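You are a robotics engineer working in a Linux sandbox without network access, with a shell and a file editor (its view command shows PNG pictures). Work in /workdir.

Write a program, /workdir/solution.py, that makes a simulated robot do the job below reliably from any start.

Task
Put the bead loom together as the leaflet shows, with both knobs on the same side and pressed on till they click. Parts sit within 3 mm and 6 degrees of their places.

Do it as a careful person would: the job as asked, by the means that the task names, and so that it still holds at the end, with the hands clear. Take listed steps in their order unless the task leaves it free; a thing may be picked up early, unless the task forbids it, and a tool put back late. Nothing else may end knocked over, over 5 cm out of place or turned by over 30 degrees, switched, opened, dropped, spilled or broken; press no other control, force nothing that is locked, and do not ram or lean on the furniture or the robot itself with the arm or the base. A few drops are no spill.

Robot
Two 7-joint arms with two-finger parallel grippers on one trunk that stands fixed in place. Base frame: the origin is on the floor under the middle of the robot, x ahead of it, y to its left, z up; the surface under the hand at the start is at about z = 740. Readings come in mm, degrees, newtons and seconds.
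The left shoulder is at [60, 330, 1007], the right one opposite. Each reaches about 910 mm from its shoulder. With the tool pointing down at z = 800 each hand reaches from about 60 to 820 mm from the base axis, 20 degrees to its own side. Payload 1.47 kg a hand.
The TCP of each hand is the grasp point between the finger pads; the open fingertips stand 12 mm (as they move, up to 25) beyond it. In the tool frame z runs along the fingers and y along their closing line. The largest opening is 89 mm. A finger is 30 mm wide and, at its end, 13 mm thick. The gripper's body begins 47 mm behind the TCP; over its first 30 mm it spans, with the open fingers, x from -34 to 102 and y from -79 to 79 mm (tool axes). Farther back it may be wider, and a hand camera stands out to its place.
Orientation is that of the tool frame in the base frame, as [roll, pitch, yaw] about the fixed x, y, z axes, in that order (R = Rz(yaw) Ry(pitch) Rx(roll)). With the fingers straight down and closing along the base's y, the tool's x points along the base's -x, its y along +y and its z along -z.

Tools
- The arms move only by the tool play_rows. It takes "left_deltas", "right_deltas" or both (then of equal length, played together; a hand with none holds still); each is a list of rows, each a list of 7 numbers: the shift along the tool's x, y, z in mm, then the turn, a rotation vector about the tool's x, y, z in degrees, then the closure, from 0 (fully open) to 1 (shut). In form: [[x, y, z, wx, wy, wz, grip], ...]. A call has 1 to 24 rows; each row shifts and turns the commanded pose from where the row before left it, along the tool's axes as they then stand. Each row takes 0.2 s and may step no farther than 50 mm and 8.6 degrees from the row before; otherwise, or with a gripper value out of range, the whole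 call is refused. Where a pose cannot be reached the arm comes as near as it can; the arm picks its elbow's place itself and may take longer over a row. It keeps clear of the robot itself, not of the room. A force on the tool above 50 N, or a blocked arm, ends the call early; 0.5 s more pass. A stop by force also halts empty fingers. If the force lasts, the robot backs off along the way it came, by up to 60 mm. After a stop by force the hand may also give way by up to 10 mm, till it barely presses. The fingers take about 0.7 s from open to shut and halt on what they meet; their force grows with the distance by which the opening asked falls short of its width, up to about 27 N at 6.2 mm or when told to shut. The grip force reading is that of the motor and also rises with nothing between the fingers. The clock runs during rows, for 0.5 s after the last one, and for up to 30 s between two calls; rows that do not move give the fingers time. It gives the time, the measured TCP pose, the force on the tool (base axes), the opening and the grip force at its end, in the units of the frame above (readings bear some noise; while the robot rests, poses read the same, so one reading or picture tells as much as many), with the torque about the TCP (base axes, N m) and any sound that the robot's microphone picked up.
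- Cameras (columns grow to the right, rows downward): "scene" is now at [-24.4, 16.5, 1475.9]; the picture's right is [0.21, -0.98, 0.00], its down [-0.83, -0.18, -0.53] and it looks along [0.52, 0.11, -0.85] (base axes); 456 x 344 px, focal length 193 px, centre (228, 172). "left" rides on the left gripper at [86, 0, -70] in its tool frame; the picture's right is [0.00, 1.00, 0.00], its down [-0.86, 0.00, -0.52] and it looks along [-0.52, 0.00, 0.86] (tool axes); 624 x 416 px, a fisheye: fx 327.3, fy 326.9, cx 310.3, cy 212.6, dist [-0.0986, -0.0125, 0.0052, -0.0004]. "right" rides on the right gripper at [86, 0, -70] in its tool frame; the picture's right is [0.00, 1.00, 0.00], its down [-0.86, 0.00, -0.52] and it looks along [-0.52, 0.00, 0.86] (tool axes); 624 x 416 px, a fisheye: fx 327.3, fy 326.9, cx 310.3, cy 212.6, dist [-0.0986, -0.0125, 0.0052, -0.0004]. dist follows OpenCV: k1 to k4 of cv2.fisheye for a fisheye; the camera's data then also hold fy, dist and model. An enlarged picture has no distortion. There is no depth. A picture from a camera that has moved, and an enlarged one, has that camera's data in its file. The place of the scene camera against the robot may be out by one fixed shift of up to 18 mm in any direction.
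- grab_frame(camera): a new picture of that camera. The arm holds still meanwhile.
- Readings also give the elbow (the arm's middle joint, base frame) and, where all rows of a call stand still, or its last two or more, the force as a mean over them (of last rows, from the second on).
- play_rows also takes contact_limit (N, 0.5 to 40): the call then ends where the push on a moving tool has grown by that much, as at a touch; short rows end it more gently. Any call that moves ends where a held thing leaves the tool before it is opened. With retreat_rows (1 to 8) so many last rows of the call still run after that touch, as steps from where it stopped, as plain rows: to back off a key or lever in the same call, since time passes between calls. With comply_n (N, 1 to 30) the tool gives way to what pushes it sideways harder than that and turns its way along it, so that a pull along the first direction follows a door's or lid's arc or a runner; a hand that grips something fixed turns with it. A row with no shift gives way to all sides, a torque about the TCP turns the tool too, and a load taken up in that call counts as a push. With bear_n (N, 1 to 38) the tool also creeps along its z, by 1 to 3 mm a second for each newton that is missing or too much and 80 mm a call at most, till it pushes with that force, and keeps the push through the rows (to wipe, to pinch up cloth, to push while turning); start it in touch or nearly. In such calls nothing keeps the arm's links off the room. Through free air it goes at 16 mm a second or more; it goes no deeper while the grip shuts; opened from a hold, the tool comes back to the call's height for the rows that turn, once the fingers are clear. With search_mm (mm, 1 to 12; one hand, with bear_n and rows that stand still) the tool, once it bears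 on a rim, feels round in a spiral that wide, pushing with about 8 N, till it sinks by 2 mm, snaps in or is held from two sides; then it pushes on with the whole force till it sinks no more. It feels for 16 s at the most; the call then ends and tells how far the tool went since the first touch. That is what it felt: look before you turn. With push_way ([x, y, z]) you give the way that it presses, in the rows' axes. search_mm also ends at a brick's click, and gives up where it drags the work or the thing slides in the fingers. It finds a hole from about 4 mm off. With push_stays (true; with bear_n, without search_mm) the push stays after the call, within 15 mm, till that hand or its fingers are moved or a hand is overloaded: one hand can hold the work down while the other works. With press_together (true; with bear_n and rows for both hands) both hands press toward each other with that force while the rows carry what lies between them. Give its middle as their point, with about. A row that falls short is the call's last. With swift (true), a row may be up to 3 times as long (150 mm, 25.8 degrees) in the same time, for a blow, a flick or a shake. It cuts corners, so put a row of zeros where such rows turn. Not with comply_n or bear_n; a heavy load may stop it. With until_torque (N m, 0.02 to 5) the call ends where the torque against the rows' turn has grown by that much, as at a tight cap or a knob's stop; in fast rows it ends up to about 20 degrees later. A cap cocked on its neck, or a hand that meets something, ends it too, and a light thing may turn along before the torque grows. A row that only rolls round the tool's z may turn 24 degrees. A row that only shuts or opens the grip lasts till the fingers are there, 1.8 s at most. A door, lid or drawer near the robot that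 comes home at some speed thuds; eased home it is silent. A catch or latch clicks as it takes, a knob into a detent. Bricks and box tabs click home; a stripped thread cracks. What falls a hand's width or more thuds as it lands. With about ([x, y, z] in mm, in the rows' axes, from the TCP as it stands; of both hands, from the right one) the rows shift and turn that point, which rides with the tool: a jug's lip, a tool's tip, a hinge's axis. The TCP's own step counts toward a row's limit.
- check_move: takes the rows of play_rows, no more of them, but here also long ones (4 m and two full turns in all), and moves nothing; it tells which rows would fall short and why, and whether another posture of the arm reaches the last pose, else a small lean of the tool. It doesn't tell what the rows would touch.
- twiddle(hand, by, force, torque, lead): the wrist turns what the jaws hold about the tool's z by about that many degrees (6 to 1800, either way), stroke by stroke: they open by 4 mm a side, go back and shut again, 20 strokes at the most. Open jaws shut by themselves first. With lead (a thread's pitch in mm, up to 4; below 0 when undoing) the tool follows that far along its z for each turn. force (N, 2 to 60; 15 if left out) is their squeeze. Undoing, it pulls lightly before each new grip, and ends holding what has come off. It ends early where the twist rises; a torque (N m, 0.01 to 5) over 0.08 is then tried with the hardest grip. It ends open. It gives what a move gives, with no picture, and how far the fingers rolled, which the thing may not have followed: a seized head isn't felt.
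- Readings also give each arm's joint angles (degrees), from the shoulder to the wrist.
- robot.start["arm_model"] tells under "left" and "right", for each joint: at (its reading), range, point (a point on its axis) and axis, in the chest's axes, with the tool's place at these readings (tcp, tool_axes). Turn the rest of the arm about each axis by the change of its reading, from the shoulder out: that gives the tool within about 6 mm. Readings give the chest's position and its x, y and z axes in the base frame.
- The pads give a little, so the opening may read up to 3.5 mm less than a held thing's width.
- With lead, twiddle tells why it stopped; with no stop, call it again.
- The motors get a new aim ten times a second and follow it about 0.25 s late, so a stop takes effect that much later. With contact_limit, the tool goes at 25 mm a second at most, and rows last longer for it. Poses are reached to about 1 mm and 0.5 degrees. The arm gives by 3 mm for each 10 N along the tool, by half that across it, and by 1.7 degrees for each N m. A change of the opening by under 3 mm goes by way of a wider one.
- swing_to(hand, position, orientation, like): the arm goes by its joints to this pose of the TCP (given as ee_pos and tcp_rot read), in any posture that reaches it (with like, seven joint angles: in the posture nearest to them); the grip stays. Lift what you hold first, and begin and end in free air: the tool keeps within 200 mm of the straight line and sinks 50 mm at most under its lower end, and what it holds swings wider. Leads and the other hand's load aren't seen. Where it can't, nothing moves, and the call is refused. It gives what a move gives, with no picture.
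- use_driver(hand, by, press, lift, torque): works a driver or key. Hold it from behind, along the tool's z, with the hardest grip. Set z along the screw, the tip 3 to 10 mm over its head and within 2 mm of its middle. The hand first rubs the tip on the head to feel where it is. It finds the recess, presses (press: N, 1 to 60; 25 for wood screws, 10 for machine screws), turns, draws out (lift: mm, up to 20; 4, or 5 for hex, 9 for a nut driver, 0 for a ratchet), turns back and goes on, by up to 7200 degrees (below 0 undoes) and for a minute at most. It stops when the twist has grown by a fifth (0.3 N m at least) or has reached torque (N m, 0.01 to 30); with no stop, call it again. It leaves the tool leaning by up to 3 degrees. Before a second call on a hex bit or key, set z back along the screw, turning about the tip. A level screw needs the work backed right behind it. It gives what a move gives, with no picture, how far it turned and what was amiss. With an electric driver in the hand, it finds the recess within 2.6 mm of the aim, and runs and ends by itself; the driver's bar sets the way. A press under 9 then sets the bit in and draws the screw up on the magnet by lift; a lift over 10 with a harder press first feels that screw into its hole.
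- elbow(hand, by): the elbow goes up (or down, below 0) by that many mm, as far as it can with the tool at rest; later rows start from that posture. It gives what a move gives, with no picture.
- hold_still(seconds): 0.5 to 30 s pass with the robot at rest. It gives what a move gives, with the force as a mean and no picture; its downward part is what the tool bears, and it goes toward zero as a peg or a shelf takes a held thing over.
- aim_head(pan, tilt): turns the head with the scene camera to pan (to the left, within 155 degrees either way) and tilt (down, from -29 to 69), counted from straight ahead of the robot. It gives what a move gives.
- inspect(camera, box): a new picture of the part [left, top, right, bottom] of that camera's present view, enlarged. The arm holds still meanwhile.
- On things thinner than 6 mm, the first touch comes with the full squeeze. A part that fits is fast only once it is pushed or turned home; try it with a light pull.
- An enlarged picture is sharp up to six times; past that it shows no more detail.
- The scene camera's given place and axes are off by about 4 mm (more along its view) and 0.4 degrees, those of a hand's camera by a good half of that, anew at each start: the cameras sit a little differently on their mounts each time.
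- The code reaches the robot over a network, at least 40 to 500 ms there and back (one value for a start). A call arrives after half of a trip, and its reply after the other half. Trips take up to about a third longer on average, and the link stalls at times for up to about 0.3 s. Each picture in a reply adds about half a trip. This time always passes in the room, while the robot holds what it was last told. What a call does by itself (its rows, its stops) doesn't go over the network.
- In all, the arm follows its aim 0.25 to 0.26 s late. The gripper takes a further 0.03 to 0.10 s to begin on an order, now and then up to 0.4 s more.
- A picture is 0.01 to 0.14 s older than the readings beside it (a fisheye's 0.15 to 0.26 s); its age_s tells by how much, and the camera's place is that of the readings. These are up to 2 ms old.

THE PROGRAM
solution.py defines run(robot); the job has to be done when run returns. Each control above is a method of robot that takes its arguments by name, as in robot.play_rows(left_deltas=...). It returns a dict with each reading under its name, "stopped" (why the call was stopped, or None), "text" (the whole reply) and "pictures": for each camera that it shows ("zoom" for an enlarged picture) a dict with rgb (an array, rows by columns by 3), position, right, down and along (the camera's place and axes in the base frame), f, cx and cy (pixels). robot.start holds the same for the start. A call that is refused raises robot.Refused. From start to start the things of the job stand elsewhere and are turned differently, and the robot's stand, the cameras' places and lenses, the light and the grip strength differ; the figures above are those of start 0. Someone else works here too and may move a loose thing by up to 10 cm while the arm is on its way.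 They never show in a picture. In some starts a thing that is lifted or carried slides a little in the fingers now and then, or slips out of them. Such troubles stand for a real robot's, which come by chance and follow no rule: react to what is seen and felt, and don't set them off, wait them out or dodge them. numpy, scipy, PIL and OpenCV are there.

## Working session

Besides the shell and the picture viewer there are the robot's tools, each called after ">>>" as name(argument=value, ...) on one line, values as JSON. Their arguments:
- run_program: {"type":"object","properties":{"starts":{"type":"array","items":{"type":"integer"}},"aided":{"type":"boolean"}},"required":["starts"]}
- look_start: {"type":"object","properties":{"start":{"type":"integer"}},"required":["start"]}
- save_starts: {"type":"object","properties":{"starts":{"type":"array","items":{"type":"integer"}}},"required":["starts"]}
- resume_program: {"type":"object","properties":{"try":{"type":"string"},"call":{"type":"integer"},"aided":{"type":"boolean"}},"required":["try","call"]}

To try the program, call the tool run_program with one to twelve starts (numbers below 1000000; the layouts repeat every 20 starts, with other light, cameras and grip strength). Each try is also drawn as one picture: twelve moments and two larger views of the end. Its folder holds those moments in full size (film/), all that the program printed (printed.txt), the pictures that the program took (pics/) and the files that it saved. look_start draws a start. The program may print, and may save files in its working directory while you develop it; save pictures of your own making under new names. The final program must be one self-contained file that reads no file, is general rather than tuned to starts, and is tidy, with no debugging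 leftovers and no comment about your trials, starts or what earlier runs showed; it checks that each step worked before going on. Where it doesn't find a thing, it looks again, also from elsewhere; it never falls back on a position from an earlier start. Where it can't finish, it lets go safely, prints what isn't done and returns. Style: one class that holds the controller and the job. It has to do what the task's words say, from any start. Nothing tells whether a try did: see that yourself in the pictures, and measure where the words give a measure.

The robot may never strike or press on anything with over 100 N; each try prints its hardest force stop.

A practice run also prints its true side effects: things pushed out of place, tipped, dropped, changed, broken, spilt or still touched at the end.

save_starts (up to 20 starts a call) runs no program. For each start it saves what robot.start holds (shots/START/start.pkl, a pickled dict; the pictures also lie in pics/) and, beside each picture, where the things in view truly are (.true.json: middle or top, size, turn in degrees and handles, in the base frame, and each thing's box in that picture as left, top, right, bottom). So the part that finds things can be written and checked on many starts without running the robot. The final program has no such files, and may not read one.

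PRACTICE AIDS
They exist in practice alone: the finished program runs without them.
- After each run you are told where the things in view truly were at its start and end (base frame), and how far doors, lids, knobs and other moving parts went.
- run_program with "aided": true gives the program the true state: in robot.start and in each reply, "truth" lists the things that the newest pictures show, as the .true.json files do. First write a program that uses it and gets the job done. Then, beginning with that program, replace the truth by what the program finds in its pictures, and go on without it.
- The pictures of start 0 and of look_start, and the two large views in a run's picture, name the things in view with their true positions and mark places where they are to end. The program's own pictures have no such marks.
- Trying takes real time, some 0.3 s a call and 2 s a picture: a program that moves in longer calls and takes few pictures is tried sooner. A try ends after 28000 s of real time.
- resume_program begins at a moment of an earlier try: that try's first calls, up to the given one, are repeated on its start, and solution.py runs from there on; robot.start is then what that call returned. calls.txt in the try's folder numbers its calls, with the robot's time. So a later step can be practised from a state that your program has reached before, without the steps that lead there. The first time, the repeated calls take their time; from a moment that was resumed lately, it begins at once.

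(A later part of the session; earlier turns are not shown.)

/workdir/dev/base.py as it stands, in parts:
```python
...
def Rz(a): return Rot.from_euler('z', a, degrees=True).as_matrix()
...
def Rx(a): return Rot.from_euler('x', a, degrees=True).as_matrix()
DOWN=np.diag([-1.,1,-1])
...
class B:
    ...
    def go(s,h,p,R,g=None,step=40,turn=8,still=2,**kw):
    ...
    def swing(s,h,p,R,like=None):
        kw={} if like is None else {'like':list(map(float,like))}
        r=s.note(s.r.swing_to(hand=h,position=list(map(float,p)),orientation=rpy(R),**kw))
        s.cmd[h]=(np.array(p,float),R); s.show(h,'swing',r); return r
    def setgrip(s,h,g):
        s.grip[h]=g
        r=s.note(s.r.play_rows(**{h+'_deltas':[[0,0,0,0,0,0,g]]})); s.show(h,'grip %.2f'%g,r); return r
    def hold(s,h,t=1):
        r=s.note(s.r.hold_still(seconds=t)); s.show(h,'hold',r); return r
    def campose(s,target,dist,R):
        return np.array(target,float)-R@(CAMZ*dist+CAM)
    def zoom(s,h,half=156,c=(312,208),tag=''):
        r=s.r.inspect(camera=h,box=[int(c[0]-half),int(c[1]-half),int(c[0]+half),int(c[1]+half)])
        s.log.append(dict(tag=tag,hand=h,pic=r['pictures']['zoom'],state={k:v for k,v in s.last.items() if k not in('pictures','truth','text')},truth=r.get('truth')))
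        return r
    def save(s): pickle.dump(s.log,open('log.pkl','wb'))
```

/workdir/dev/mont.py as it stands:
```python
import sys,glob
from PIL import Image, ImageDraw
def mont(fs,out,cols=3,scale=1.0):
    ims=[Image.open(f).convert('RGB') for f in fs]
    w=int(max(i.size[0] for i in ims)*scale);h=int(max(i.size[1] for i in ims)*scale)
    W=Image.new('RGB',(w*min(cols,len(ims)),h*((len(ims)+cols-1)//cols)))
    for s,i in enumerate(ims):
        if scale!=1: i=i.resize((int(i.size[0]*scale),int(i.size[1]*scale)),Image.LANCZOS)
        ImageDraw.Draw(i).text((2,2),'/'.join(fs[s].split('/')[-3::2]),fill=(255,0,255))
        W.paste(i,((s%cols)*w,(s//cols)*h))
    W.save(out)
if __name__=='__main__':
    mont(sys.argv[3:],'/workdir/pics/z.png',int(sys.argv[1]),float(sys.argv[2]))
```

View /workdir/pics/z.png

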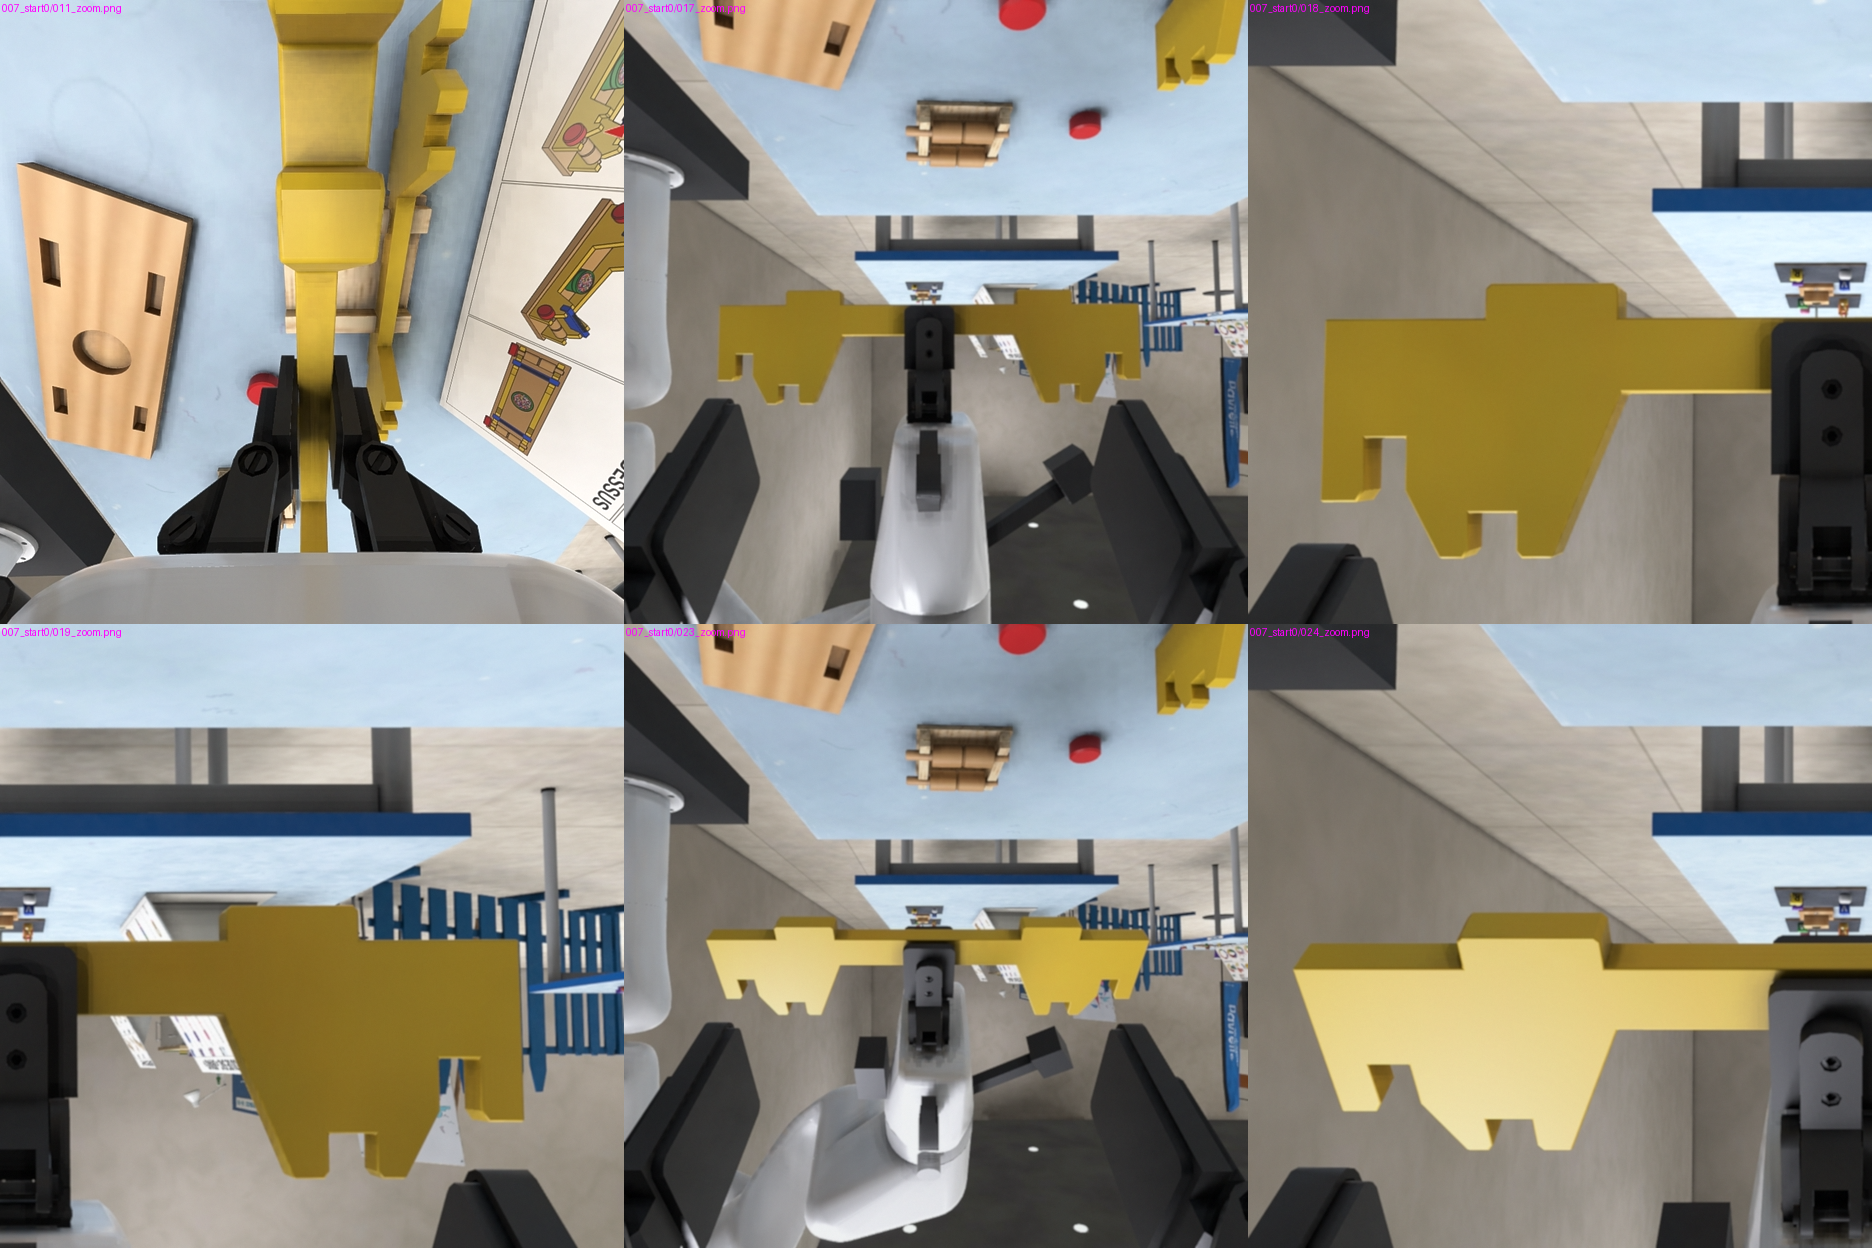

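```bash
cd /workdir; cat > dev/rect.py <<'EOF'
import numpy as np, cv2, pickle
def proj(pic,P):
    d=P-pic['position']; z=d@pic['along']
    return np.stack([pic['cx']+pic['f']*(d@pic['right'])/z, pic['cy']+pic['f']*(d@pic['down'])/z],-1)
def rect(pic,o,u,v,ur,vr,s=8,grid=10):
    us=np.arange(ur[0],ur[1],1/s); vs=np.arange(vr[1],vr[0],-1/s)
    P=np.array(o,float)+us[None,:,None]*np.array(u,float)+vs[:,None,None]*np.array(v,float)
    m=(proj(pic,P)-0.5).astype(np.float32)
    im=cv2.remap(np.ascontiguousarray(pic['rgb'][...,::-1]),m[...,0],m[...,1],cv2.INTER_CUBIC)
    ov=im.copy()
    for a in range(int(np.ceil(ur[0]/grid))*grid,int(ur[1]),grid):
        x=int(round((a-ur[0])*s)); cv2.line(ov,(x,0),(x,im.shape[0]),(255,0,255),1); cv2.putText(ov,str(a),(x+2,12),0,0.4,(0,0,0),1)
    for a in range(int(np.ceil(vr[0]/grid))*grid,int(vr[1]),grid):
        y=int(round((vr[1]-a)*s)); cv2.line(ov,(0,y),(im.shape[1],y),(255,0,255),1); cv2.putText(ov,str(a),(2,y-2),0,0.4,(0,0,0),1)
    return cv2.addWeighted(im,0.4,ov,0.6,0)
EOF
python3 -c "
import sys; sys.path.insert(0,'dev')
from rect import *
L=pickle.load(open('runs/007_start0/log.pkl','rb'))
for l in L: print(l['tag'],{k:(v if k!='rgb' else v.shape) for k,v in l['pic'].items()})
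a=rect(L[4]['pic'],[450.5,-44,943.6],[-1,0,0],[0,0,1],(0,145),(-8,82),10)
b=rect(L[5]['pic'],[450.5,-44,943.6],[1,0,0],[0,0,1],(0,145),(-8,82),10)
cv2.imwrite('pics/z.png',np.vstack([a,b]))
"
cat > dev/e5.py <<'EOF'
def run(robot):
    b=B(robot)
    Rl=Rx(-55)@Rz(-90)@DOWN
    Rr=Rx(55)@Rz(90)@DOWN
    def pick(h,c,yaw,g,z):
        R=Rz(yaw)@DOWN
        b.go(h,[c[0],c[1],880],R,g=g)
        b.go(h,[c[0],c[1],z],R,step=20); b.zoom(h,200,tag='pregrasp')
        b.setgrip(h,1); b.zoom(h,200,tag='grasp')
        b.go(h,[c[0],c[1],900],R,step=15)
    def put(h,c,yaw,g,z):
        R=Rz(yaw)@DOWN
        b.go(h,[c[0],c[1],880],R,step=20,turn=5)
        b.go(h,[c[0],c[1],z+1],R,step=15); b.setgrip(h,g)
        b.go(h,[c[0],c[1],900],R,step=30); b.setgrip(h,0)
    h='right'
    b.swing('left',b.campose([450,-50,960],220,Rl),Rl)
    pick(h,(611,-210),-90,0.4,767)
    b.go(h,[450,-50,980],Rz(-180)@DOWN,step=20,turn=5); b.hold(h,0.5)
    b.zoom('left',52,tag='knob side')
    b.go(h,[450,-50,965],Rx(85)@Rz(-180)@DOWN,step=20,turn=5); b.hold(h,0.5)
    b.zoom('left',60,(312,190),tag='knob below')
    b.go(h,[450,-50,965],Rx(55)@Rz(-180)@DOWN,step=20,turn=5); b.hold(h,0.5)
    b.zoom('left',60,(312,190),tag='knob below')
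    b.go(h,[450,-50,980],Rz(-180)@DOWN,step=20,turn=5)
    put(h,(611,-210),-90,0.4,767)
    pick(h,(484,-200),-183,0.55,778)
    b.go(h,[450,-50,980],Rz(-180)@DOWN,step=20,turn=5); b.hold(h,0.5)
    b.zoom('left',110,tag='roller side')
    b.go(h,[450,-50,965],Rx(85)@Rz(-180)@DOWN,step=20,turn=5); b.hold(h,0.5)
    b.zoom('left',110,(312,190),tag='roller below')
    b.go(h,[450,-50,980],Rz(-180)@DOWN,step=20,turn=5)
    put(h,(484,-200),-183,0.55,778)
    b.go(h,[450,-300,1000],Rz(-90)@DOWN)
    b.swing('left',[450,250,1000],Rz(115)@DOWN)
    h='left'
    b.swing('right',b.campose([450,100,960],220,Rr),Rr)
    pick(h,(537,277),115,0.55,780)
    b.go(h,[450,100,980],Rz(180)@DOWN,step=20,turn=5); b.hold(h,0.5)
    b.zoom('right',100,tag='comb side')
    b.go(h,[450,100,980],Rz(90)@DOWN,step=20,turn=5); b.hold(h,0.5)
    b.zoom('right',60,tag='comb end')
    put(h,(537,277),115,0.55,780)
    pick(h,(377,364),180,0.1,785)
    b.go(h,[450,100,980],Rz(90)@DOWN,step=20,turn=5); b.hold(h,0.5)
    b.zoom('right',70,tag='pot')
    b.save()
EOF
cat dev/base.py dev/e5.py > solution.py
```

```text
pregrasp side {'position': array([569.1, 161.7, 847.6]), 'right': array([ 0.9986, -0.0528, -0.0035]), 'down': array([-0.0433, -0.8541,  0.5184]), 'along': array([-0.0304, -0.5176, -0.8551]), 'f': 304.5, 'cx': 307.0, 'cy': 324.8, 'age_s': 0.22, 'rgb': (624, 624, 3)}
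grasp side {'position': array([569.2, 161.7, 847.6]), 'right': array([ 0.9986, -0.0529, -0.0033]), 'down': array([-0.0435, -0.8541,  0.5184]), 'along': array([-0.0303, -0.5175, -0.8552]), 'f': 304.5, 'cx': 307.0, 'cy': 324.8, 'age_s': 0.208, 'rgb': (624, 624, 3)}
held side {'position': array([569.9, 161.1, 970.8]), 'right': array([ 0.9987, -0.0523, -0.0034]), 'down': array([-0.0429, -0.8541,  0.5183]), 'along': array([-0.03  , -0.5175, -0.8552]), 'f': 304.5, 'cx': 307.0, 'cy': 324.8, 'age_s': 0.201, 'rgb': (624, 624, 3)}
side face {'position': array([450.1, 249. , 986.2]), 'right': array([ 1.    , -0.0021,  0.005 ]), 'down': array([-0.0052, -0.0637,  0.998 ]), 'along': array([-0.0017, -0.998 , -0.0637]), 'f': 460.6, 'cx': 307.5, 'cy': 323.7, 'age_s': 0.209, 'rgb': (624, 624, 3)}
side face {'position': array([450.1, 249. , 986.2]), 'right': array([ 1.    , -0.0021,  0.0049]), 'down': array([-0.0051, -0.0637,  0.998 ]), 'along': array([-0.0017, -0.998 , -0.0637]), 'f': 1112.1, 'cx': 589.5, 'cy': 364.1, 'age_s': 0.231, 'rgb': (624, 624, 3)}
side face {'position': array([450.1, 249. , 986.2]), 'right': array([ 1.    , -0.0021,  0.0049]), 'down': array([-0.0051, -0.0637,  0.998 ]), 'along': array([-0.0017, -0.998 , -0.0637]), 'f': 1104.0, 'cx': 21.9, 'cy': 364.0, 'age_s': 0.209, 'rgb': (624, 624, 3)}
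side below {'position': array([450.1, 249. , 986.2]), 'right': array([ 1.   , -0.002,  0.005]), 'down': array([-0.0052, -0.0637,  0.998 ]), 'along': array([-0.0017, -0.998 , -0.0637]), 'f': 460.6, 'cx': 307.5, 'cy': 323.7, 'age_s': 0.227, 'rgb': (624, 624, 3)}
side below {'position': array([450.1, 249. , 986.2]), 'right': array([ 1.    , -0.002 ,  0.0049]), 'down': array([-0.0051, -0.0637,  0.998 ]), 'along': array([-0.0017, -0.998 , -0.0637]), 'f': 1112.1, 'cx': 589.5, 'cy': 364.1, 'age_s': 0.215, 'rgb': (624, 624, 3)}
```

View /workdir/pics/z.png

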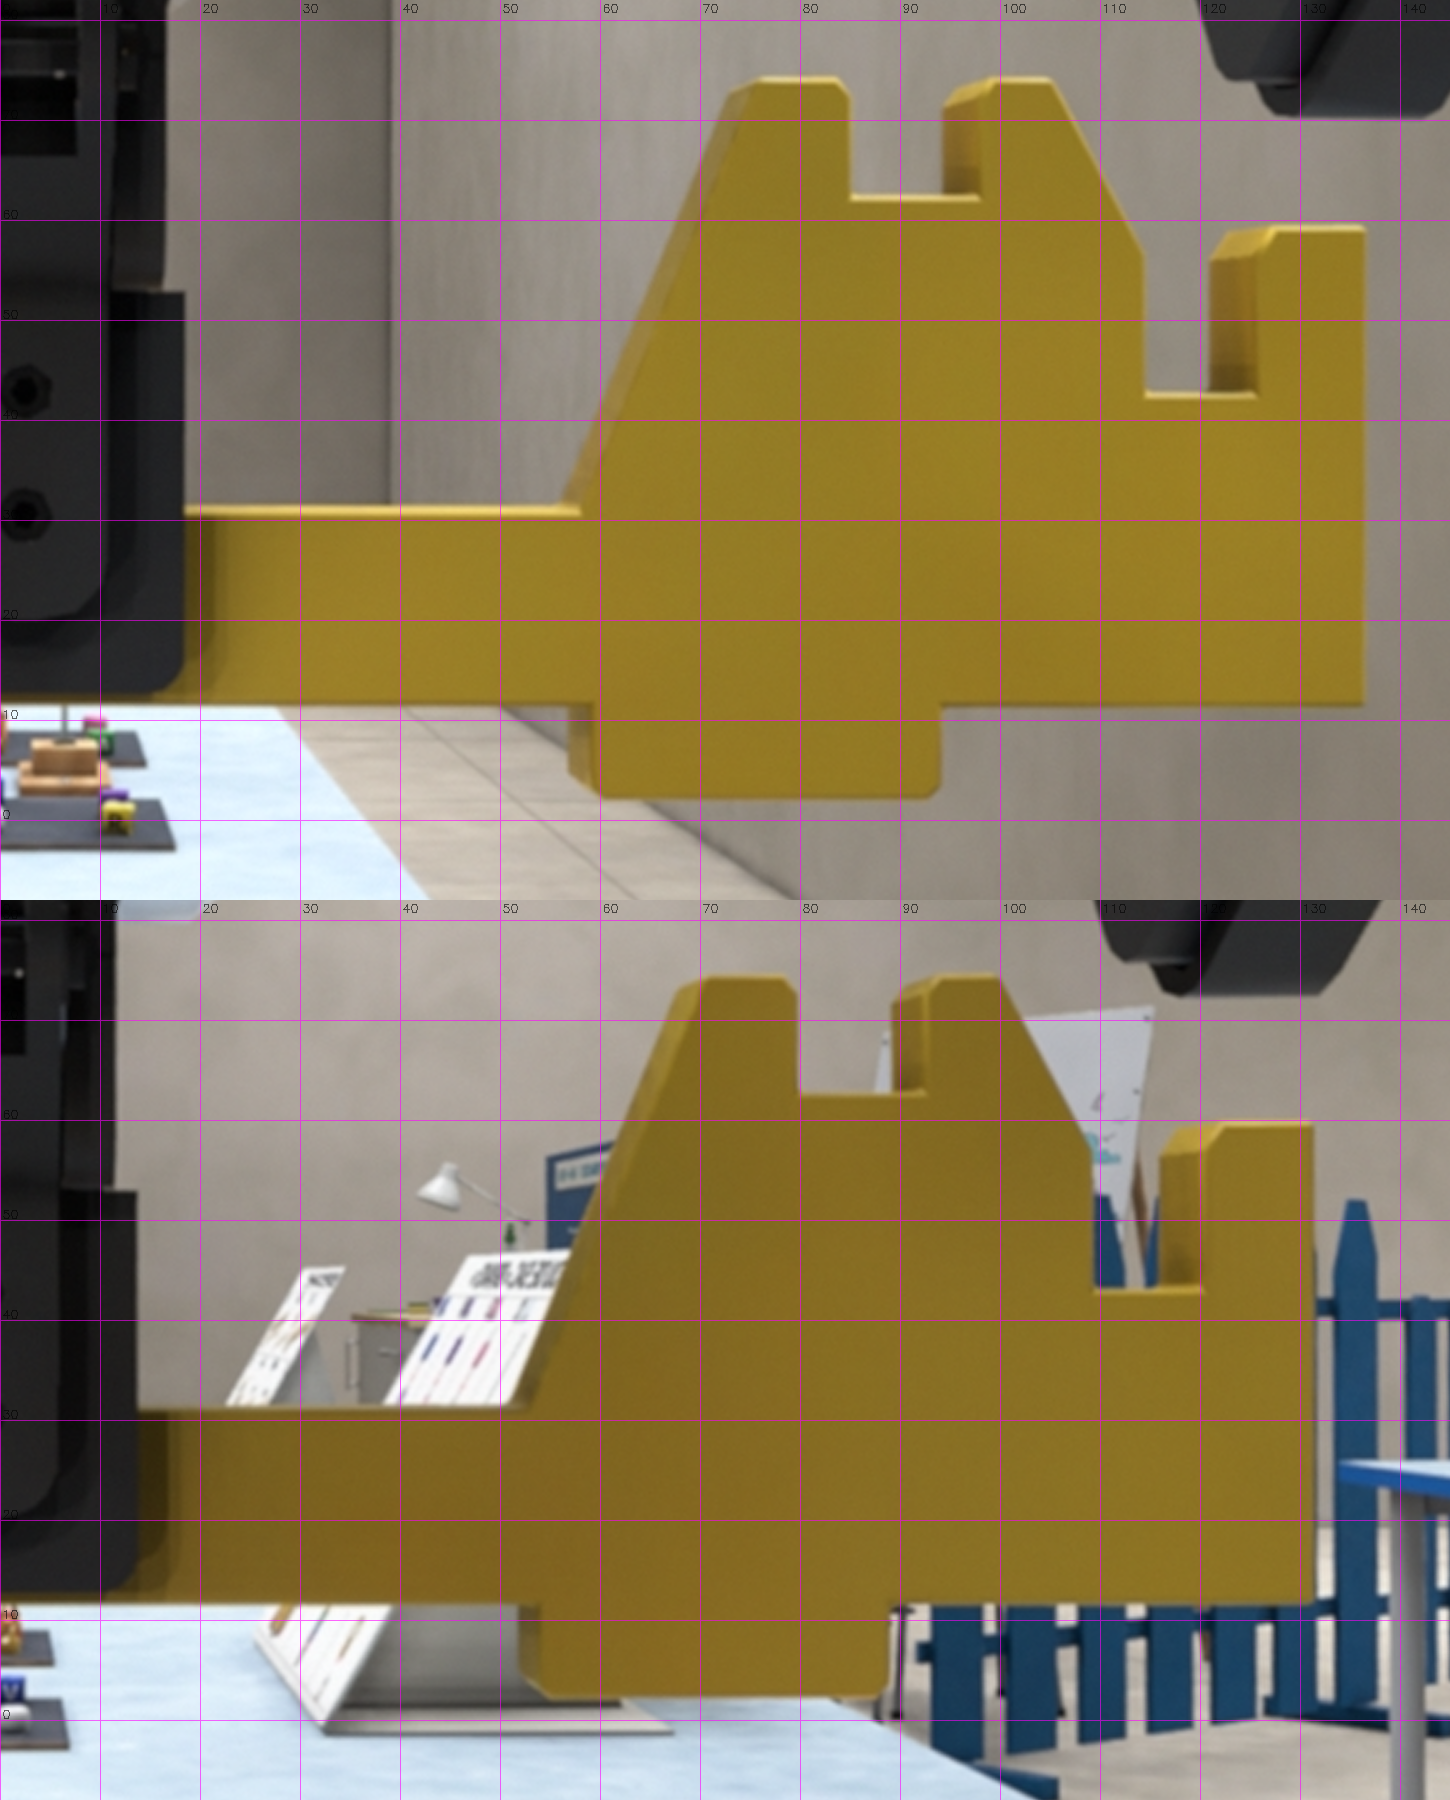

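>>> run_program(starts=[0], aided=true)

```text
start 0: the program ran to its end; ended at 139 s after 69 calls; force stops 0; side effects: none; picture: runs/008_start0/film.png
truly, at the start (base frame, mm): loom board middle [376.0, 11.0, 747.0], turned -113.0 degrees; loom side middle [565.0, 76.0, 778.0], turned -93.0 degrees; warp roller middle [479.0, -200.0, 761.0], turned -93.0 degrees; warp comb middle [537.0, 277.0, 755.0], turned 25.0 degrees; loom side middle [625.0, 73.0, 778.0], turned -93.0 degrees; warp roller middle [476.0, -260.0, 761.0], turned -93.0 degrees; warp comb middle [551.0, 388.0, 755.0], turned -135.0 degrees; sealed bead pot middle [377.0, 364.0, 757.0], turned 39.0 degrees; roller knob middle [514.0, -44.0, 749.0], turned 174.0 degrees; roller knob middle [611.0, -210.0, 749.0], turned 148.0 degrees; roller cradle middle [483.0, -229.0, 751.0], turned -93.0 degrees; side rest middle [595.0, 75.0, 752.0], turned -93.0 degrees
truly, at the end (base frame, mm): loom board middle [376.0, 11.0, 747.0], turned -113.0 degrees; loom side middle [565.0, 76.0, 778.0], turned -93.0 degrees; warp roller middle [479.0, -199.0, 761.0], turned -93.0 degrees; warp comb middle [538.0, 275.0, 755.0], turned 25.0 degrees; loom side middle [625.0, 73.0, 778.0], turned -93.0 degrees; warp roller middle [476.0, -260.0, 761.0], turned -93.0 degrees; warp comb middle [551.0, 388.0, 755.0], turned -135.0 degrees; sealed bead pot middle [400.0, 260.0, 757.0], turned 0.0 degrees; roller knob middle [514.0, -44.0, 749.0], turned 174.0 degrees; roller knob middle [610.0, -210.0, 749.0], turned 152.0 degrees; side rest middle [595.0, 75.0, 752.0], turned -93.0 degrees; roller cradle middle [483.0, -229.0, 751.0], turned -93.0 degrees; loom leaflet middle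 [788.0, 132.0, 873.0], turned -90.0 degrees
  0.] F [0.6, -0.1, 0.4] w 12.2 27.2 t 98.5 q [134, -32, -127, 124, -39, 42, -32] 
left go [536.2 277.4 900.4] err [-0.8  0.4  0.4] [-0.  0.  0.] F [0.1, -0.2, -0.2] w 12.2 27.2 t 101.5 q [120, -17, -109, 120, -20, 55, -44] 
left go [451.1  99.7 979.9] err [ 1.1 -0.3 -0.1] [ 0.1 -0.2  0.2] F [0.3, -0.1, -0.1] w 12.2 27.6 t 105.2 q [125, 21, -102, 118, 22, 69, 13] 
left hold [451.1  99.8 979.8] err [ 1.1 -0.2 -0.2] [ 0.1 -0.2  0.2] F [0.4, -0.5, -0.4] w 12.2 26.9 t 106.5 q [125, 21, -102, 118, 22, 69, 13] 
left go [450.3  99.8 980.8] err [ 0.3 -0.2  0.8] [ 0.2 -0.1  0. ] F [-0.3, -0.1, -0.4] w 12.2 27.0 t 111.5 q [142, 9, -115, 119, 9, 65, -67] 
left hold [450.2  99.7 980.8] err [ 0.2 -0.3  0.8] [ 0.2 -0.1  0. ] F [-0.1, -1.1, -0.2] w 12.2 27.1 t 112.7 q [142, 9, -115, 119, 9, 65, -67] 
left go [538.  277.  879.5] err [ 1.   0.  -0.5] [-0.  -0.   0.2] F [0.1, -0.3, 0.1] w 12.2 27.1 t 116.5 q [134, -14, -126, 122, -14, 51, -48] 
left go [537.3 276.2 781.6] err [ 0.3 -0.8  0.6] [-0.  -0.   0.2] F [0.2, -1.1, -1.1] w 12.2 27.1 t 119.1 q [142, -27, -135, 125, -31, 39, -37] 
left grip 0.55 [537.3 276.1 781.6] err [ 0.3 -0.9  0.6] [-0.  -0.   0.2] F [0.3, -1.0, 0.2] w 40.0 0.0 t 120.4 q [142, -27, -135, 125, -31, 39, -37] 
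left go [540.4 275.  902.5] err [ 3.4 -2.   2.5] [0.1 0.  0.2] F [0.0, -0.2, -0.1] w 40.0 0.0 t 122.3 q [132, -12, -123, 120, -12, 54, -50] 
left grip 0.00 [540.4 275.  902.5] err [ 3.4 -2.   2.5] [-0.  -0.   0.2] F [-0.2, 0.0, -0.6] w 88.8 0.1 t 123.6 q [132, -12, -123, 120, -12, 54, -50] 
left go [378.6 364.1 881.3] err [1.6 0.1 1.3] [-0.1 -0.2  0.1] F [-0.5, 0.4, -0.2] w 79.9 0.0 t 126.6 q [128, 31, -135, 153, 27, 54, -28] 
left go [377.1 364.  787.1] err [0.1 0.  2.1] [-0.1  0.1  0.1] F [0.3, 0.3, -0.2] w 79.9 0.1 t 128.7 q [118, 12, -120, 159, 22, 29, -22] 
left grip 1.00 [377.1 364.  787.2] err [0.1 0.  2.2] [-0.1  0.1  0.1] F [-0.5, 0.1, -0.2] w 47.4 27.2 t 130.9 q [118, 12, -120, 159, 22, 29, -22] 
left go [375.9 364.9 903.3] err [-1.1  0.9  3.3] [-0.1  0.1  0.1] F [0.0, -0.1, -0.7] w 47.4 27.4 t 133.8 q [129, 35, -137, 151, 27, 58, -29] 
left go [424.  195.1 953.1] err [-26.   95.1 -26.9] [-3.00e-02 -1.00e-01 -3.18e+01] F [-0.4, -0.2, 0.7] w 0.0 20.8 t 137.2 q [145, 24, -129, 134, 20, 63, -55] stopped in row 13 (left hand): the held thing left the tool; the commanded pose is now the measured one
left hold [424.  196.4 952.8] err [ 0.   1.3 -0.3] [-0.   0.  -0.2] F [0.3, 0.7, 0.4] w 0.0 20.2 t 138.3 q [144, 24, -129, 134, 20, 63, -55]
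```

```bash
cd /workdir; python3 dev/mont.py 4 0.75 $(ls runs/008_start0/pics/*zoom.png | head -16); head -c 5200 runs/008_start0/printed.txt | cut -c1-170
```

```text
left swing [ 449.8   63.  1005.1] err [-0.2  0.2  0.3] [-0.14  0.2   0.12] F [0.2, -0.1, 1.0] w 88.8 0.0 t 4.8 q [19, -9, -4, 134, 66, 59, 66] 
right go [ 612.2 -210.3  880.3] err [ 1.2 -0.3  0.3] [ 0.  -0.1  0. ] F [-0.1, -0.7, 0.1] w 53.1 0.0 t 8.3 q [34, 25, -26, 101, 13, 57, -86] 
right go [ 610.3 -210.2  766.9] err [-0.7 -0.2 -0.1] [-0.  -0.1 -0.1] F [0.4, 1.3, -0.7] w 53.1 0.2 t 10.6 q [31, 35, -20, 105, 17, 42, -89] 
right grip 1.00 [ 610.4 -210.2  767.1] err [-0.6 -0.2  0.1] [-0.1 -0.1 -0.1] F [0.7, 0.0, 0.6] w 32.2 26.7 t 12.5 q [31, 35, -20, 105, 17, 42, -89] 
right go [ 611.2 -210.   899.8] err [ 0.2  0.  -0.2] [-0.1 -0.1 -0.1] F [0.1, -0.5, -0.2] w 32.2 27.2 t 15.7 q [34, 23, -25, 100, 11, 59, -85] 
right go [450.6 -49.8 979.9] err [ 0.6  0.2 -0.1] [-0.1  0.  -0.1] F [0.7, -0.1, 0.0] w 31.8 26.7 t 20.4 q [58, 2, -22, 113, 1, 66, 35] 
right hold [450.6 -49.8 979.9] err [ 0.6  0.2 -0.1] [-0.1  0.  -0.1] F [-0.2, -0.5, -0.5] w 31.8 26.8 t 21.6 q [58, 2, -22, 113, 1, 66, 35] 
right go [450.4 -50.1 965.4] err [ 0.4 -0.1  0.4] [ 0.1   0.01 -0.1 ] F [-0.3, 0.6, -0.3] w 31.8 27.2 t 26.4 q [55, 12, -50, 138, 97, 91, -55] 
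right hold [450.3 -50.  965.5] err [0.3 0.  0.5] [-0.    0.01 -0.1 ] F [-0.2, 0.0, -0.6] w 31.8 27.0 t 27.6 q [55, 12, -50, 138, 97, 91, -55] 
right go [450.1 -49.9 964.6] err [ 0.1  0.1 -0.4] [ 0.1  -0.14  0.02] F [-0.4, 0.0, 0.5] w 31.8 26.8 t 30.4 q [62, -6, -44, 136, 68, 52, -28] 
right hold [450.1 -50.  964.5] err [ 0.1  0.  -0.5] [ 0.2  -0.14  0.02] F [0.4, -1.0, 0.8] w 31.8 26.2 t 31.6 q [62, -6, -44, 136, 68, 52, -28] 
right go [450.3 -50.  980.1] err [0.3 0.  0.1] [-0.1  0.  -0.1] F [-0.2, -0.3, -0.4] w 31.8 27.5 t 35.3 q [60, 2, -25, 113, 1, 66, 35] 
right go [ 610.5 -209.3  879.6] err [-0.5  0.7 -0.4] [-0.1 -0.2 -0. ] F [-0.1, 0.3, -0.4] w 31.8 27.1 t 40.0 q [34, 25, -25, 102, 12, 56, -86] 
right go [ 610.2 -210.6  766.5] err [-0.8 -0.6 -1.5] [ 0.  -0.2  0. ] F [0.0, -1.0, 0.0] w 31.8 27.7 t 42.7 q [32, 36, -22, 106, 18, 42, -90] 
right grip 0.40 [ 610.2 -210.6  766.5] err [-0.8 -0.6 -1.5] [ 0.  -0.2  0. ] F [0.5, -0.5, -0.9] w 53.5 0.0 t 43.8 q [32, 36, -22, 105, 18, 42, -90] 
right go [ 610.5 -209.6  899.9] err [-0.5  0.4 -0.1] [-0.1 -0.2 -0. ] F [0.4, 0.2, -1.1] w 53.5 0.0 t 45.9 q [35, 23, -26, 100, 11, 59, -85] 
right grip 0.00 [ 610.6 -209.6  899.7] err [-0.4  0.4 -0.3] [ 0.  -0.2  0. ] F [-0.3, -0.2, 0.3] w 88.7 0.0 t 47.2 q [35, 23, -26, 100, 11, 59, -85] 
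right go [ 483.7 -198.9  878.5] err [-0.3  1.1 -1.5] [-0.1  0.  -0.1] F [0.1, 0.6, 0.0] w 40.6 0.0 t 50.8 q [54, 2, -36, 130, 2, 48, 19] 
right go [ 483.9 -199.8  776.5] err [-0.1  0.2 -1.5] [-0.1  0.  -0.2] F [-0.5, -0.4, 0.3] w 40.6 0.0 t 53.1 q [52, 18, -34, 134, 18, 32, 6] 
right grip 1.00 [ 483.8 -199.7  776.6] err [-0.2  0.3 -1.4] [-0.1  0.  -0.2] F [-1.2, 0.2, -1.0] w 21.7 27.1 t 54.5 q [52, 18, -34, 134, 18, 32, 6] 
right go [ 483.5 -200.2  898.7] err [-0.5 -0.2 -1.3] [-0.1  0.  -0.2] F [1.2, 0.4, 0.3] w 21.7 27.0 t 57.8 q [56, 0, -38, 129, 0, 51, 20] 
right go [448.4 -51.2 978.7] err [-1.6 -1.2 -1.3] [-0.1 -0.2  0.2] F [-0.4, -0.3, 0.5] w 21.7 26.9 t 60.7 q [63, 2, -27, 113, 1, 65, 35] 
right hold [448.4 -51.3 978.6] err [-1.6 -1.3 -1.4] [-0.1 -0.2  0.2] F [-0.4, 0.3, 0.4] w 21.7 26.8 t 61.9 q [63, 2, -27, 113, 1, 65, 35] 
right go [449.4 -49.5 963.6] err [-0.6  0.5 -1.4] [ 0.1   0.01 -0.1 ] F [-0.4, -1.0, 0.2] w 21.7 26.8 t 66.7 q [62, 15, -57, 138, 98, 93, -55] 
right hold [449.4 -49.5 963.8] err [-0.6  0.5 -1.2] [ 0.1   0.01 -0.1 ] F [-0.2, -0.3, -1.4] w 21.7 26.8 t 67.9 q [62, 15, -57, 138, 98, 93, -55] 
right go [449.6 -50.1 978.9] err [-0.4 -0.1 -1.1] [-0.   0.3  0. ] F [-0.6, -1.1, -0.4] w 21.7 27.0 t 72.7 q [65, 2, -30, 113, 1, 65, 35] 
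right go [ 483.4 -200.5  878.9] err [-0.6 -0.5 -1.1] [-0.2  0.2 -0.2] F [0.2, -0.3, -1.6] w 21.7 26.7 t 75.8 q [54, 2, -37, 131, 1, 48, 19] 
right go [ 484.2 -199.6  777. ] err [ 0.2  0.4 -2. ] [-0.1  0.2 -0.2] F [0.2, 0.1, -1.1] w 21.7 27.3 t 78.3 q [53, 18, -35, 134, 19, 32, 6] 
right grip 0.55 [ 484.3 -199.6  777.2] err [ 0.3  0.4 -1.8] [-0.1  0.2  0.3] F [-1.3, -0.7, 0.2] w 40.1 0.1 t 79.5 q [53, 18, -35, 134, 19, 32, 7] 
right go [ 484.  -199.2  899.1] err [ 0.   0.8 -0.9] [-0.1  0.2  0.3] F [0.4, -0.2, -0.4] w 40.1 0.0 t 81.6 q [58, 0, -40, 129, 0, 51, 21] 
right grip 0.00 [ 484.  -199.2  899. ] err [ 0.   0.8 -1. ] [-0.2  0.2  0.3] F [-0.1, 0.0, 0.0] w 89.0 0.1 t 82.9 q [58, 0, -40, 129, 0, 51, 21] 
right go [ 449.  -299.6  999.2] err [-1.   0.4 -0.8] [ 0.1 -0.2  0. ] F [-0.2, 0.1, 0.5] w 89.0 0.2 t 86.4 q [62, -27, -49, 128, -21, 72, -67] 
left swing [ 450.1  249.8 1000.5] err [ 0.1 -0.2  0.5] [-0.   0.  -0.1] F [-0.4, 0.1, -0.4] w 88.8 0.0 t 89.2 q [74, -27, -53, 126, -23, 72, -34] 
right swing [ 450.4  -12.7 1004.6] err [ 0.4  0.1 -0.2] [-0.03 -0.1   0.4 ] F [-0.2, 0.3, 1.8] w 89.0 0.1 t 92.8 q [21, -6, 2, 131, 70, 54, 69] 
left go [536.2 276.1 882.1] err [-0.8 -0.9  2.1] [-0.1 -0.  -0. ] F [0.0, 0.0, 0.0] w 40.3 0.2 t 94.8 q [122, -19, -112, 122, -22, 53, -42] 
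left go [536.9 278.1 780.5] err [-0.1  1.1  0.5] [-0.  0.  0.] F [0.9, -0.8, -0.1] w 40.3 0.2 t 96.9 q [134, -32, -127, 124, -39, 42, -32] 
left grip 1.00 [536.9 278.1 780.6] err [-0.1  1.1  0.6
```

View /workdir/pics/z.png

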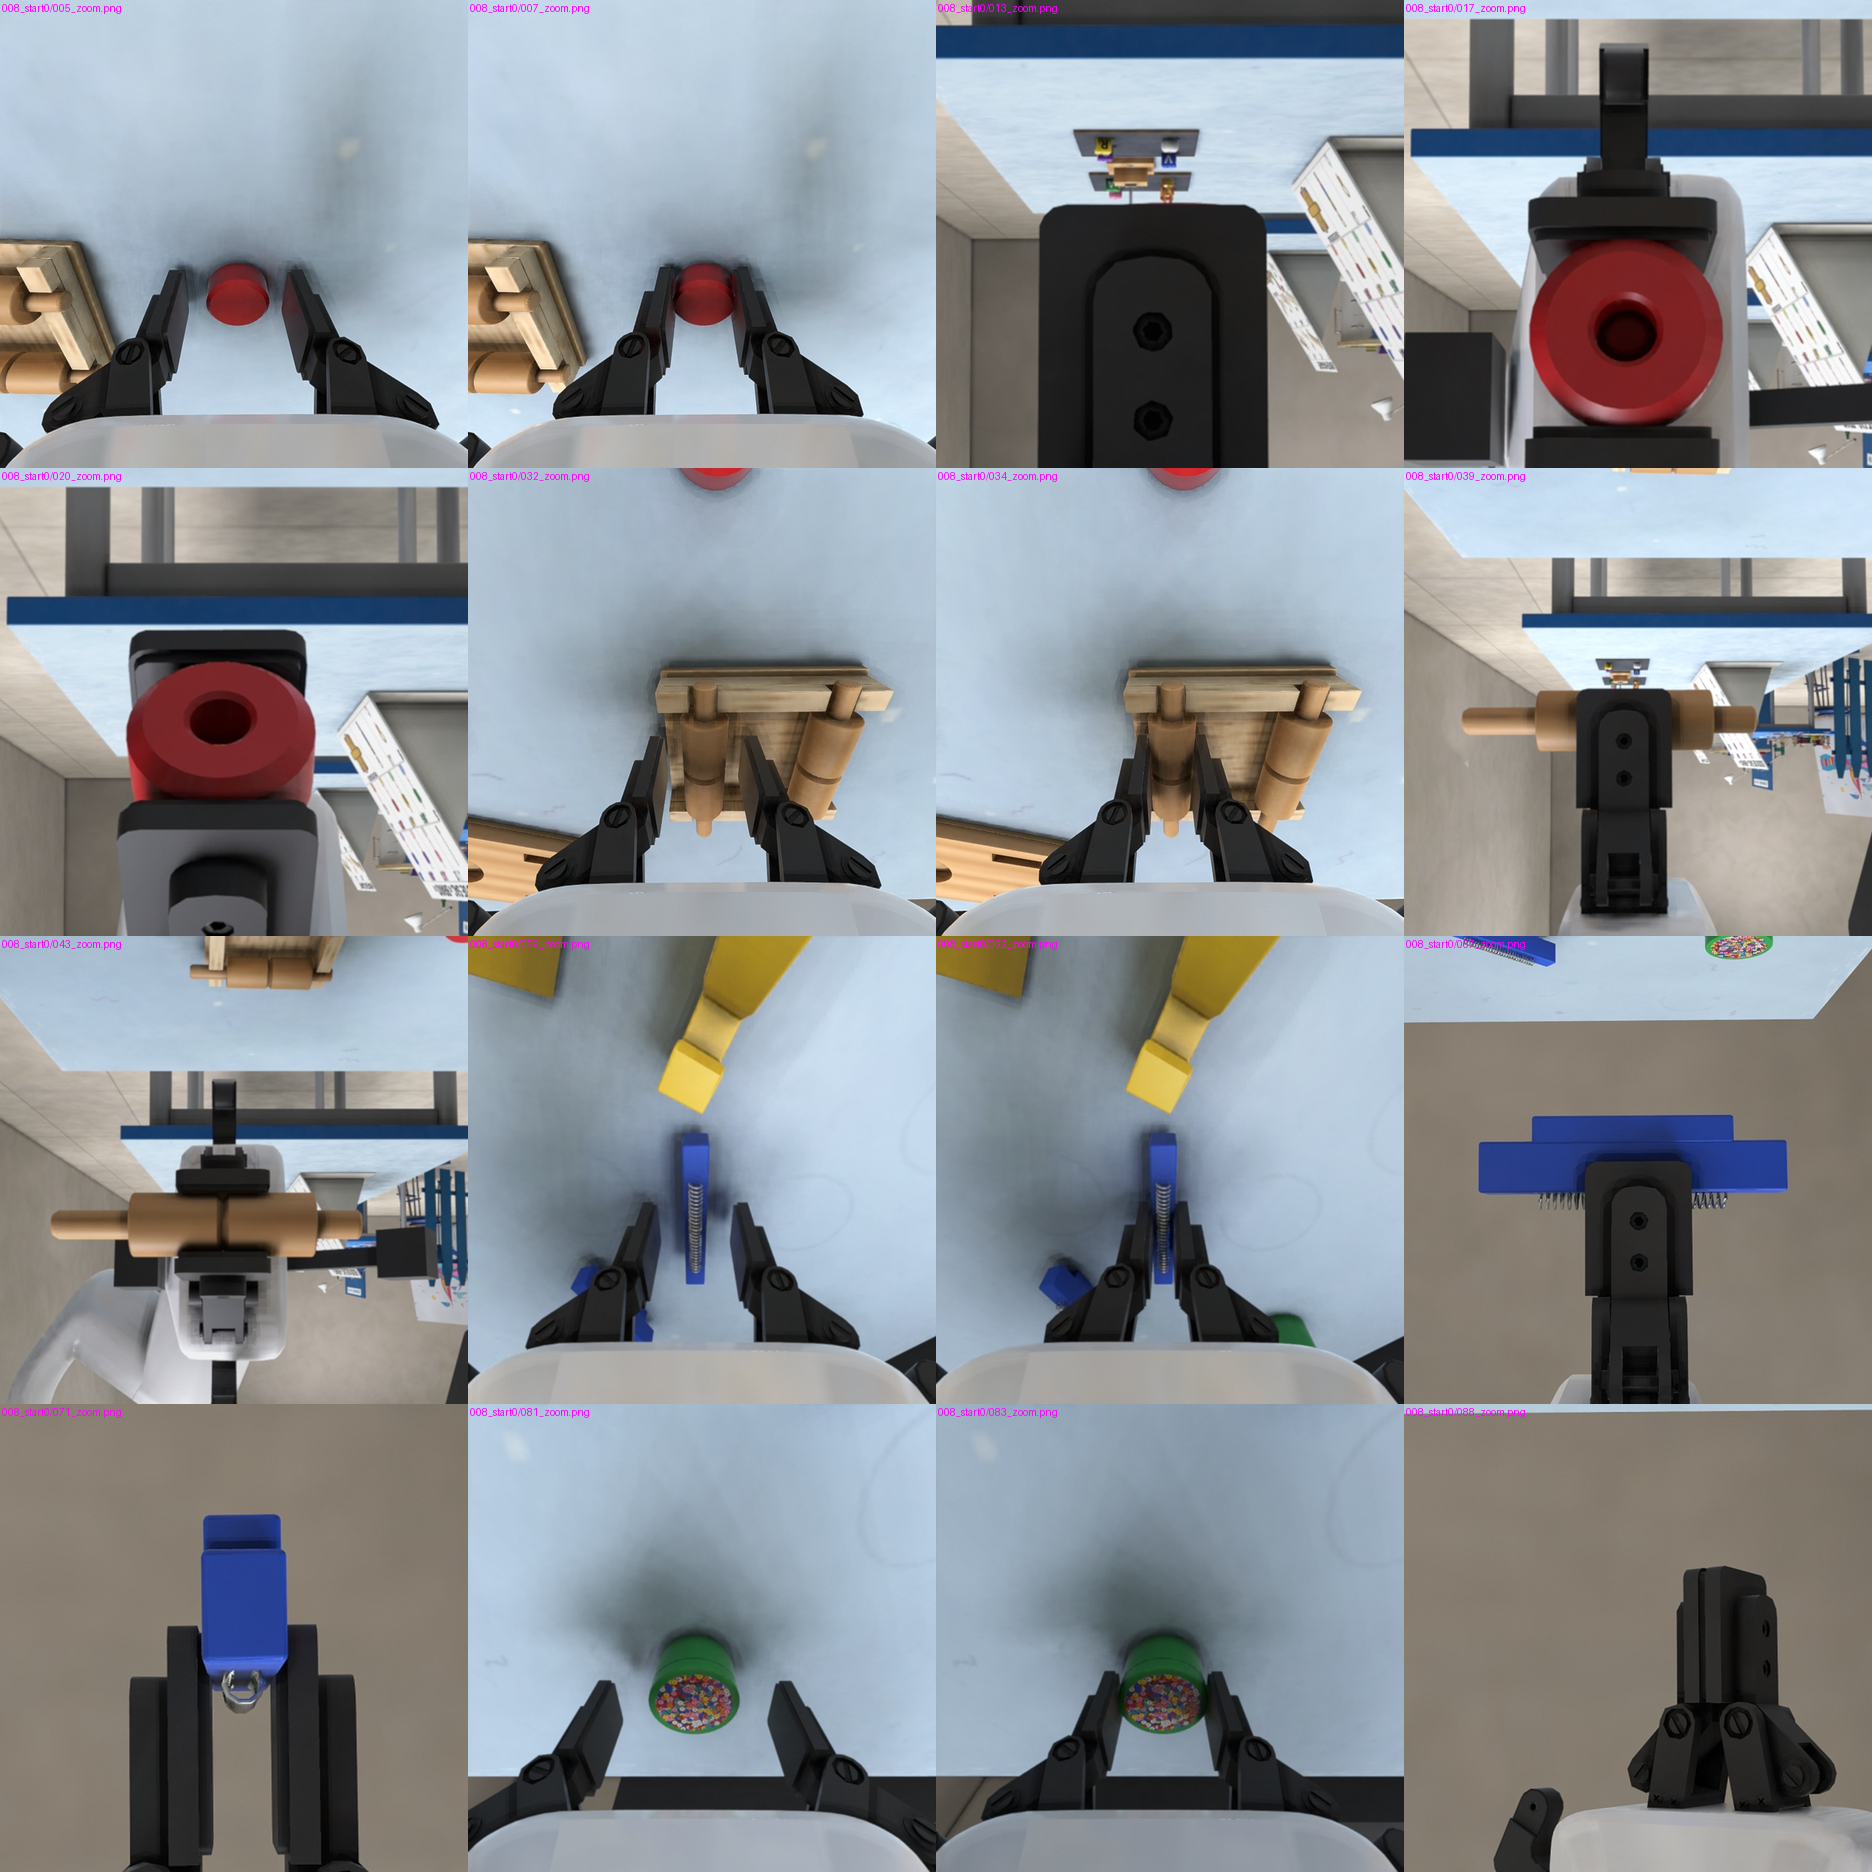

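```bash
cd /workdir; python3 -c "
import sys; sys.path.insert(0,'dev')
from rect import *
L=pickle.load(open('runs/008_start0/log.pkl','rb'))
for i,l in enumerate(L): print(i,l['tag'],l['hand'],l['state']['left_ee_pos'],l['state']['right_ee_pos'])
a=rect(L[8]['pic'],[448.4+2.6,-49.5,963.8],[1,0,0],[0,0,1],(-70,60),(-20,20),12,5) if 0 else rect(L[7]['pic'],[448.4,-51.3,978.6-15.6],[1,0,0],[0,0,1],(-70,60),(-18,18),12,5)
b=rect(L[11]['pic'],[451.1,99.8-6,979.8-40.6],[1,0,0],[0,0,1],(-65,65),(-5,35),12,5)
c=rect(L[3]['pic'],[450.3,-50+27,965.5-2.4],[1,0,0],[0,0,1],(-65,65),(-20,20),12,5)
cv2.imwrite('pics/z.png',np.vstack([a,b,c]))
L=pickle.load(open('runs/005_start0/log.pkl','rb'))
a=rect(L[0]['pic'],[401.7,-248.6,948.8],[-1,0,0],[0,0,1],(-90,130),(-35,300),3,20)
b=rect(L[6]['pic'],[399.6,-250,949.9],[-1,0,0],[0,0,1],(-110,110),(-35,300),3,20)
c=rect(L[7]['pic'],[399.6,-250,949.9],[-1,0,0],[0,0,1],(-110,110),(-35,300),3,20)
cv2.imwrite('pics/z2.png',np.hstack([a,b,c]))
"
```

```text
0 pregrasp right [449.8, 62.8, 1005.2] [610.3, -210.2, 766.9]
1 grasp right [449.8, 62.8, 1005.2] [610.4, -210.2, 767.1]
2 knob side left [449.8, 62.8, 1005.2] [450.6, -49.8, 979.9]
3 knob below left [449.8, 62.8, 1005.2] [450.3, -50.0, 965.5]
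4 knob below left [449.8, 62.8, 1005.2] [450.1, -50.0, 964.5]
5 pregrasp right [449.8, 62.9, 1005.2] [483.9, -199.8, 776.5]
6 grasp right [449.8, 62.8, 1005.2] [483.8, -199.7, 776.6]
7 roller side left [449.8, 62.9, 1005.2] [448.4, -51.3, 978.6]
8 roller below left [449.8, 62.9, 1005.2] [449.4, -49.5, 963.8]
9 pregrasp left [536.9, 278.1, 780.5] [450.3, -13.0, 1004.8]
10 grasp left [536.9, 278.1, 780.6] [450.3, -12.9, 1004.7]
11 comb side right [451.1, 99.8, 979.8] [450.1, -13.0, 1004.8]
12 comb end right [450.2, 99.7, 980.8] [450.1, -13.0, 1004.8]
13 pregrasp left [377.1, 364.0, 787.1] [450.1, -13.0, 1004.8]
14 grasp left [377.1, 364.0, 787.2] [450.1, -13.0, 1004.8]
15 pot right [424.0, 196.4, 952.8] [449.9, -12.7, 1004.8]
```

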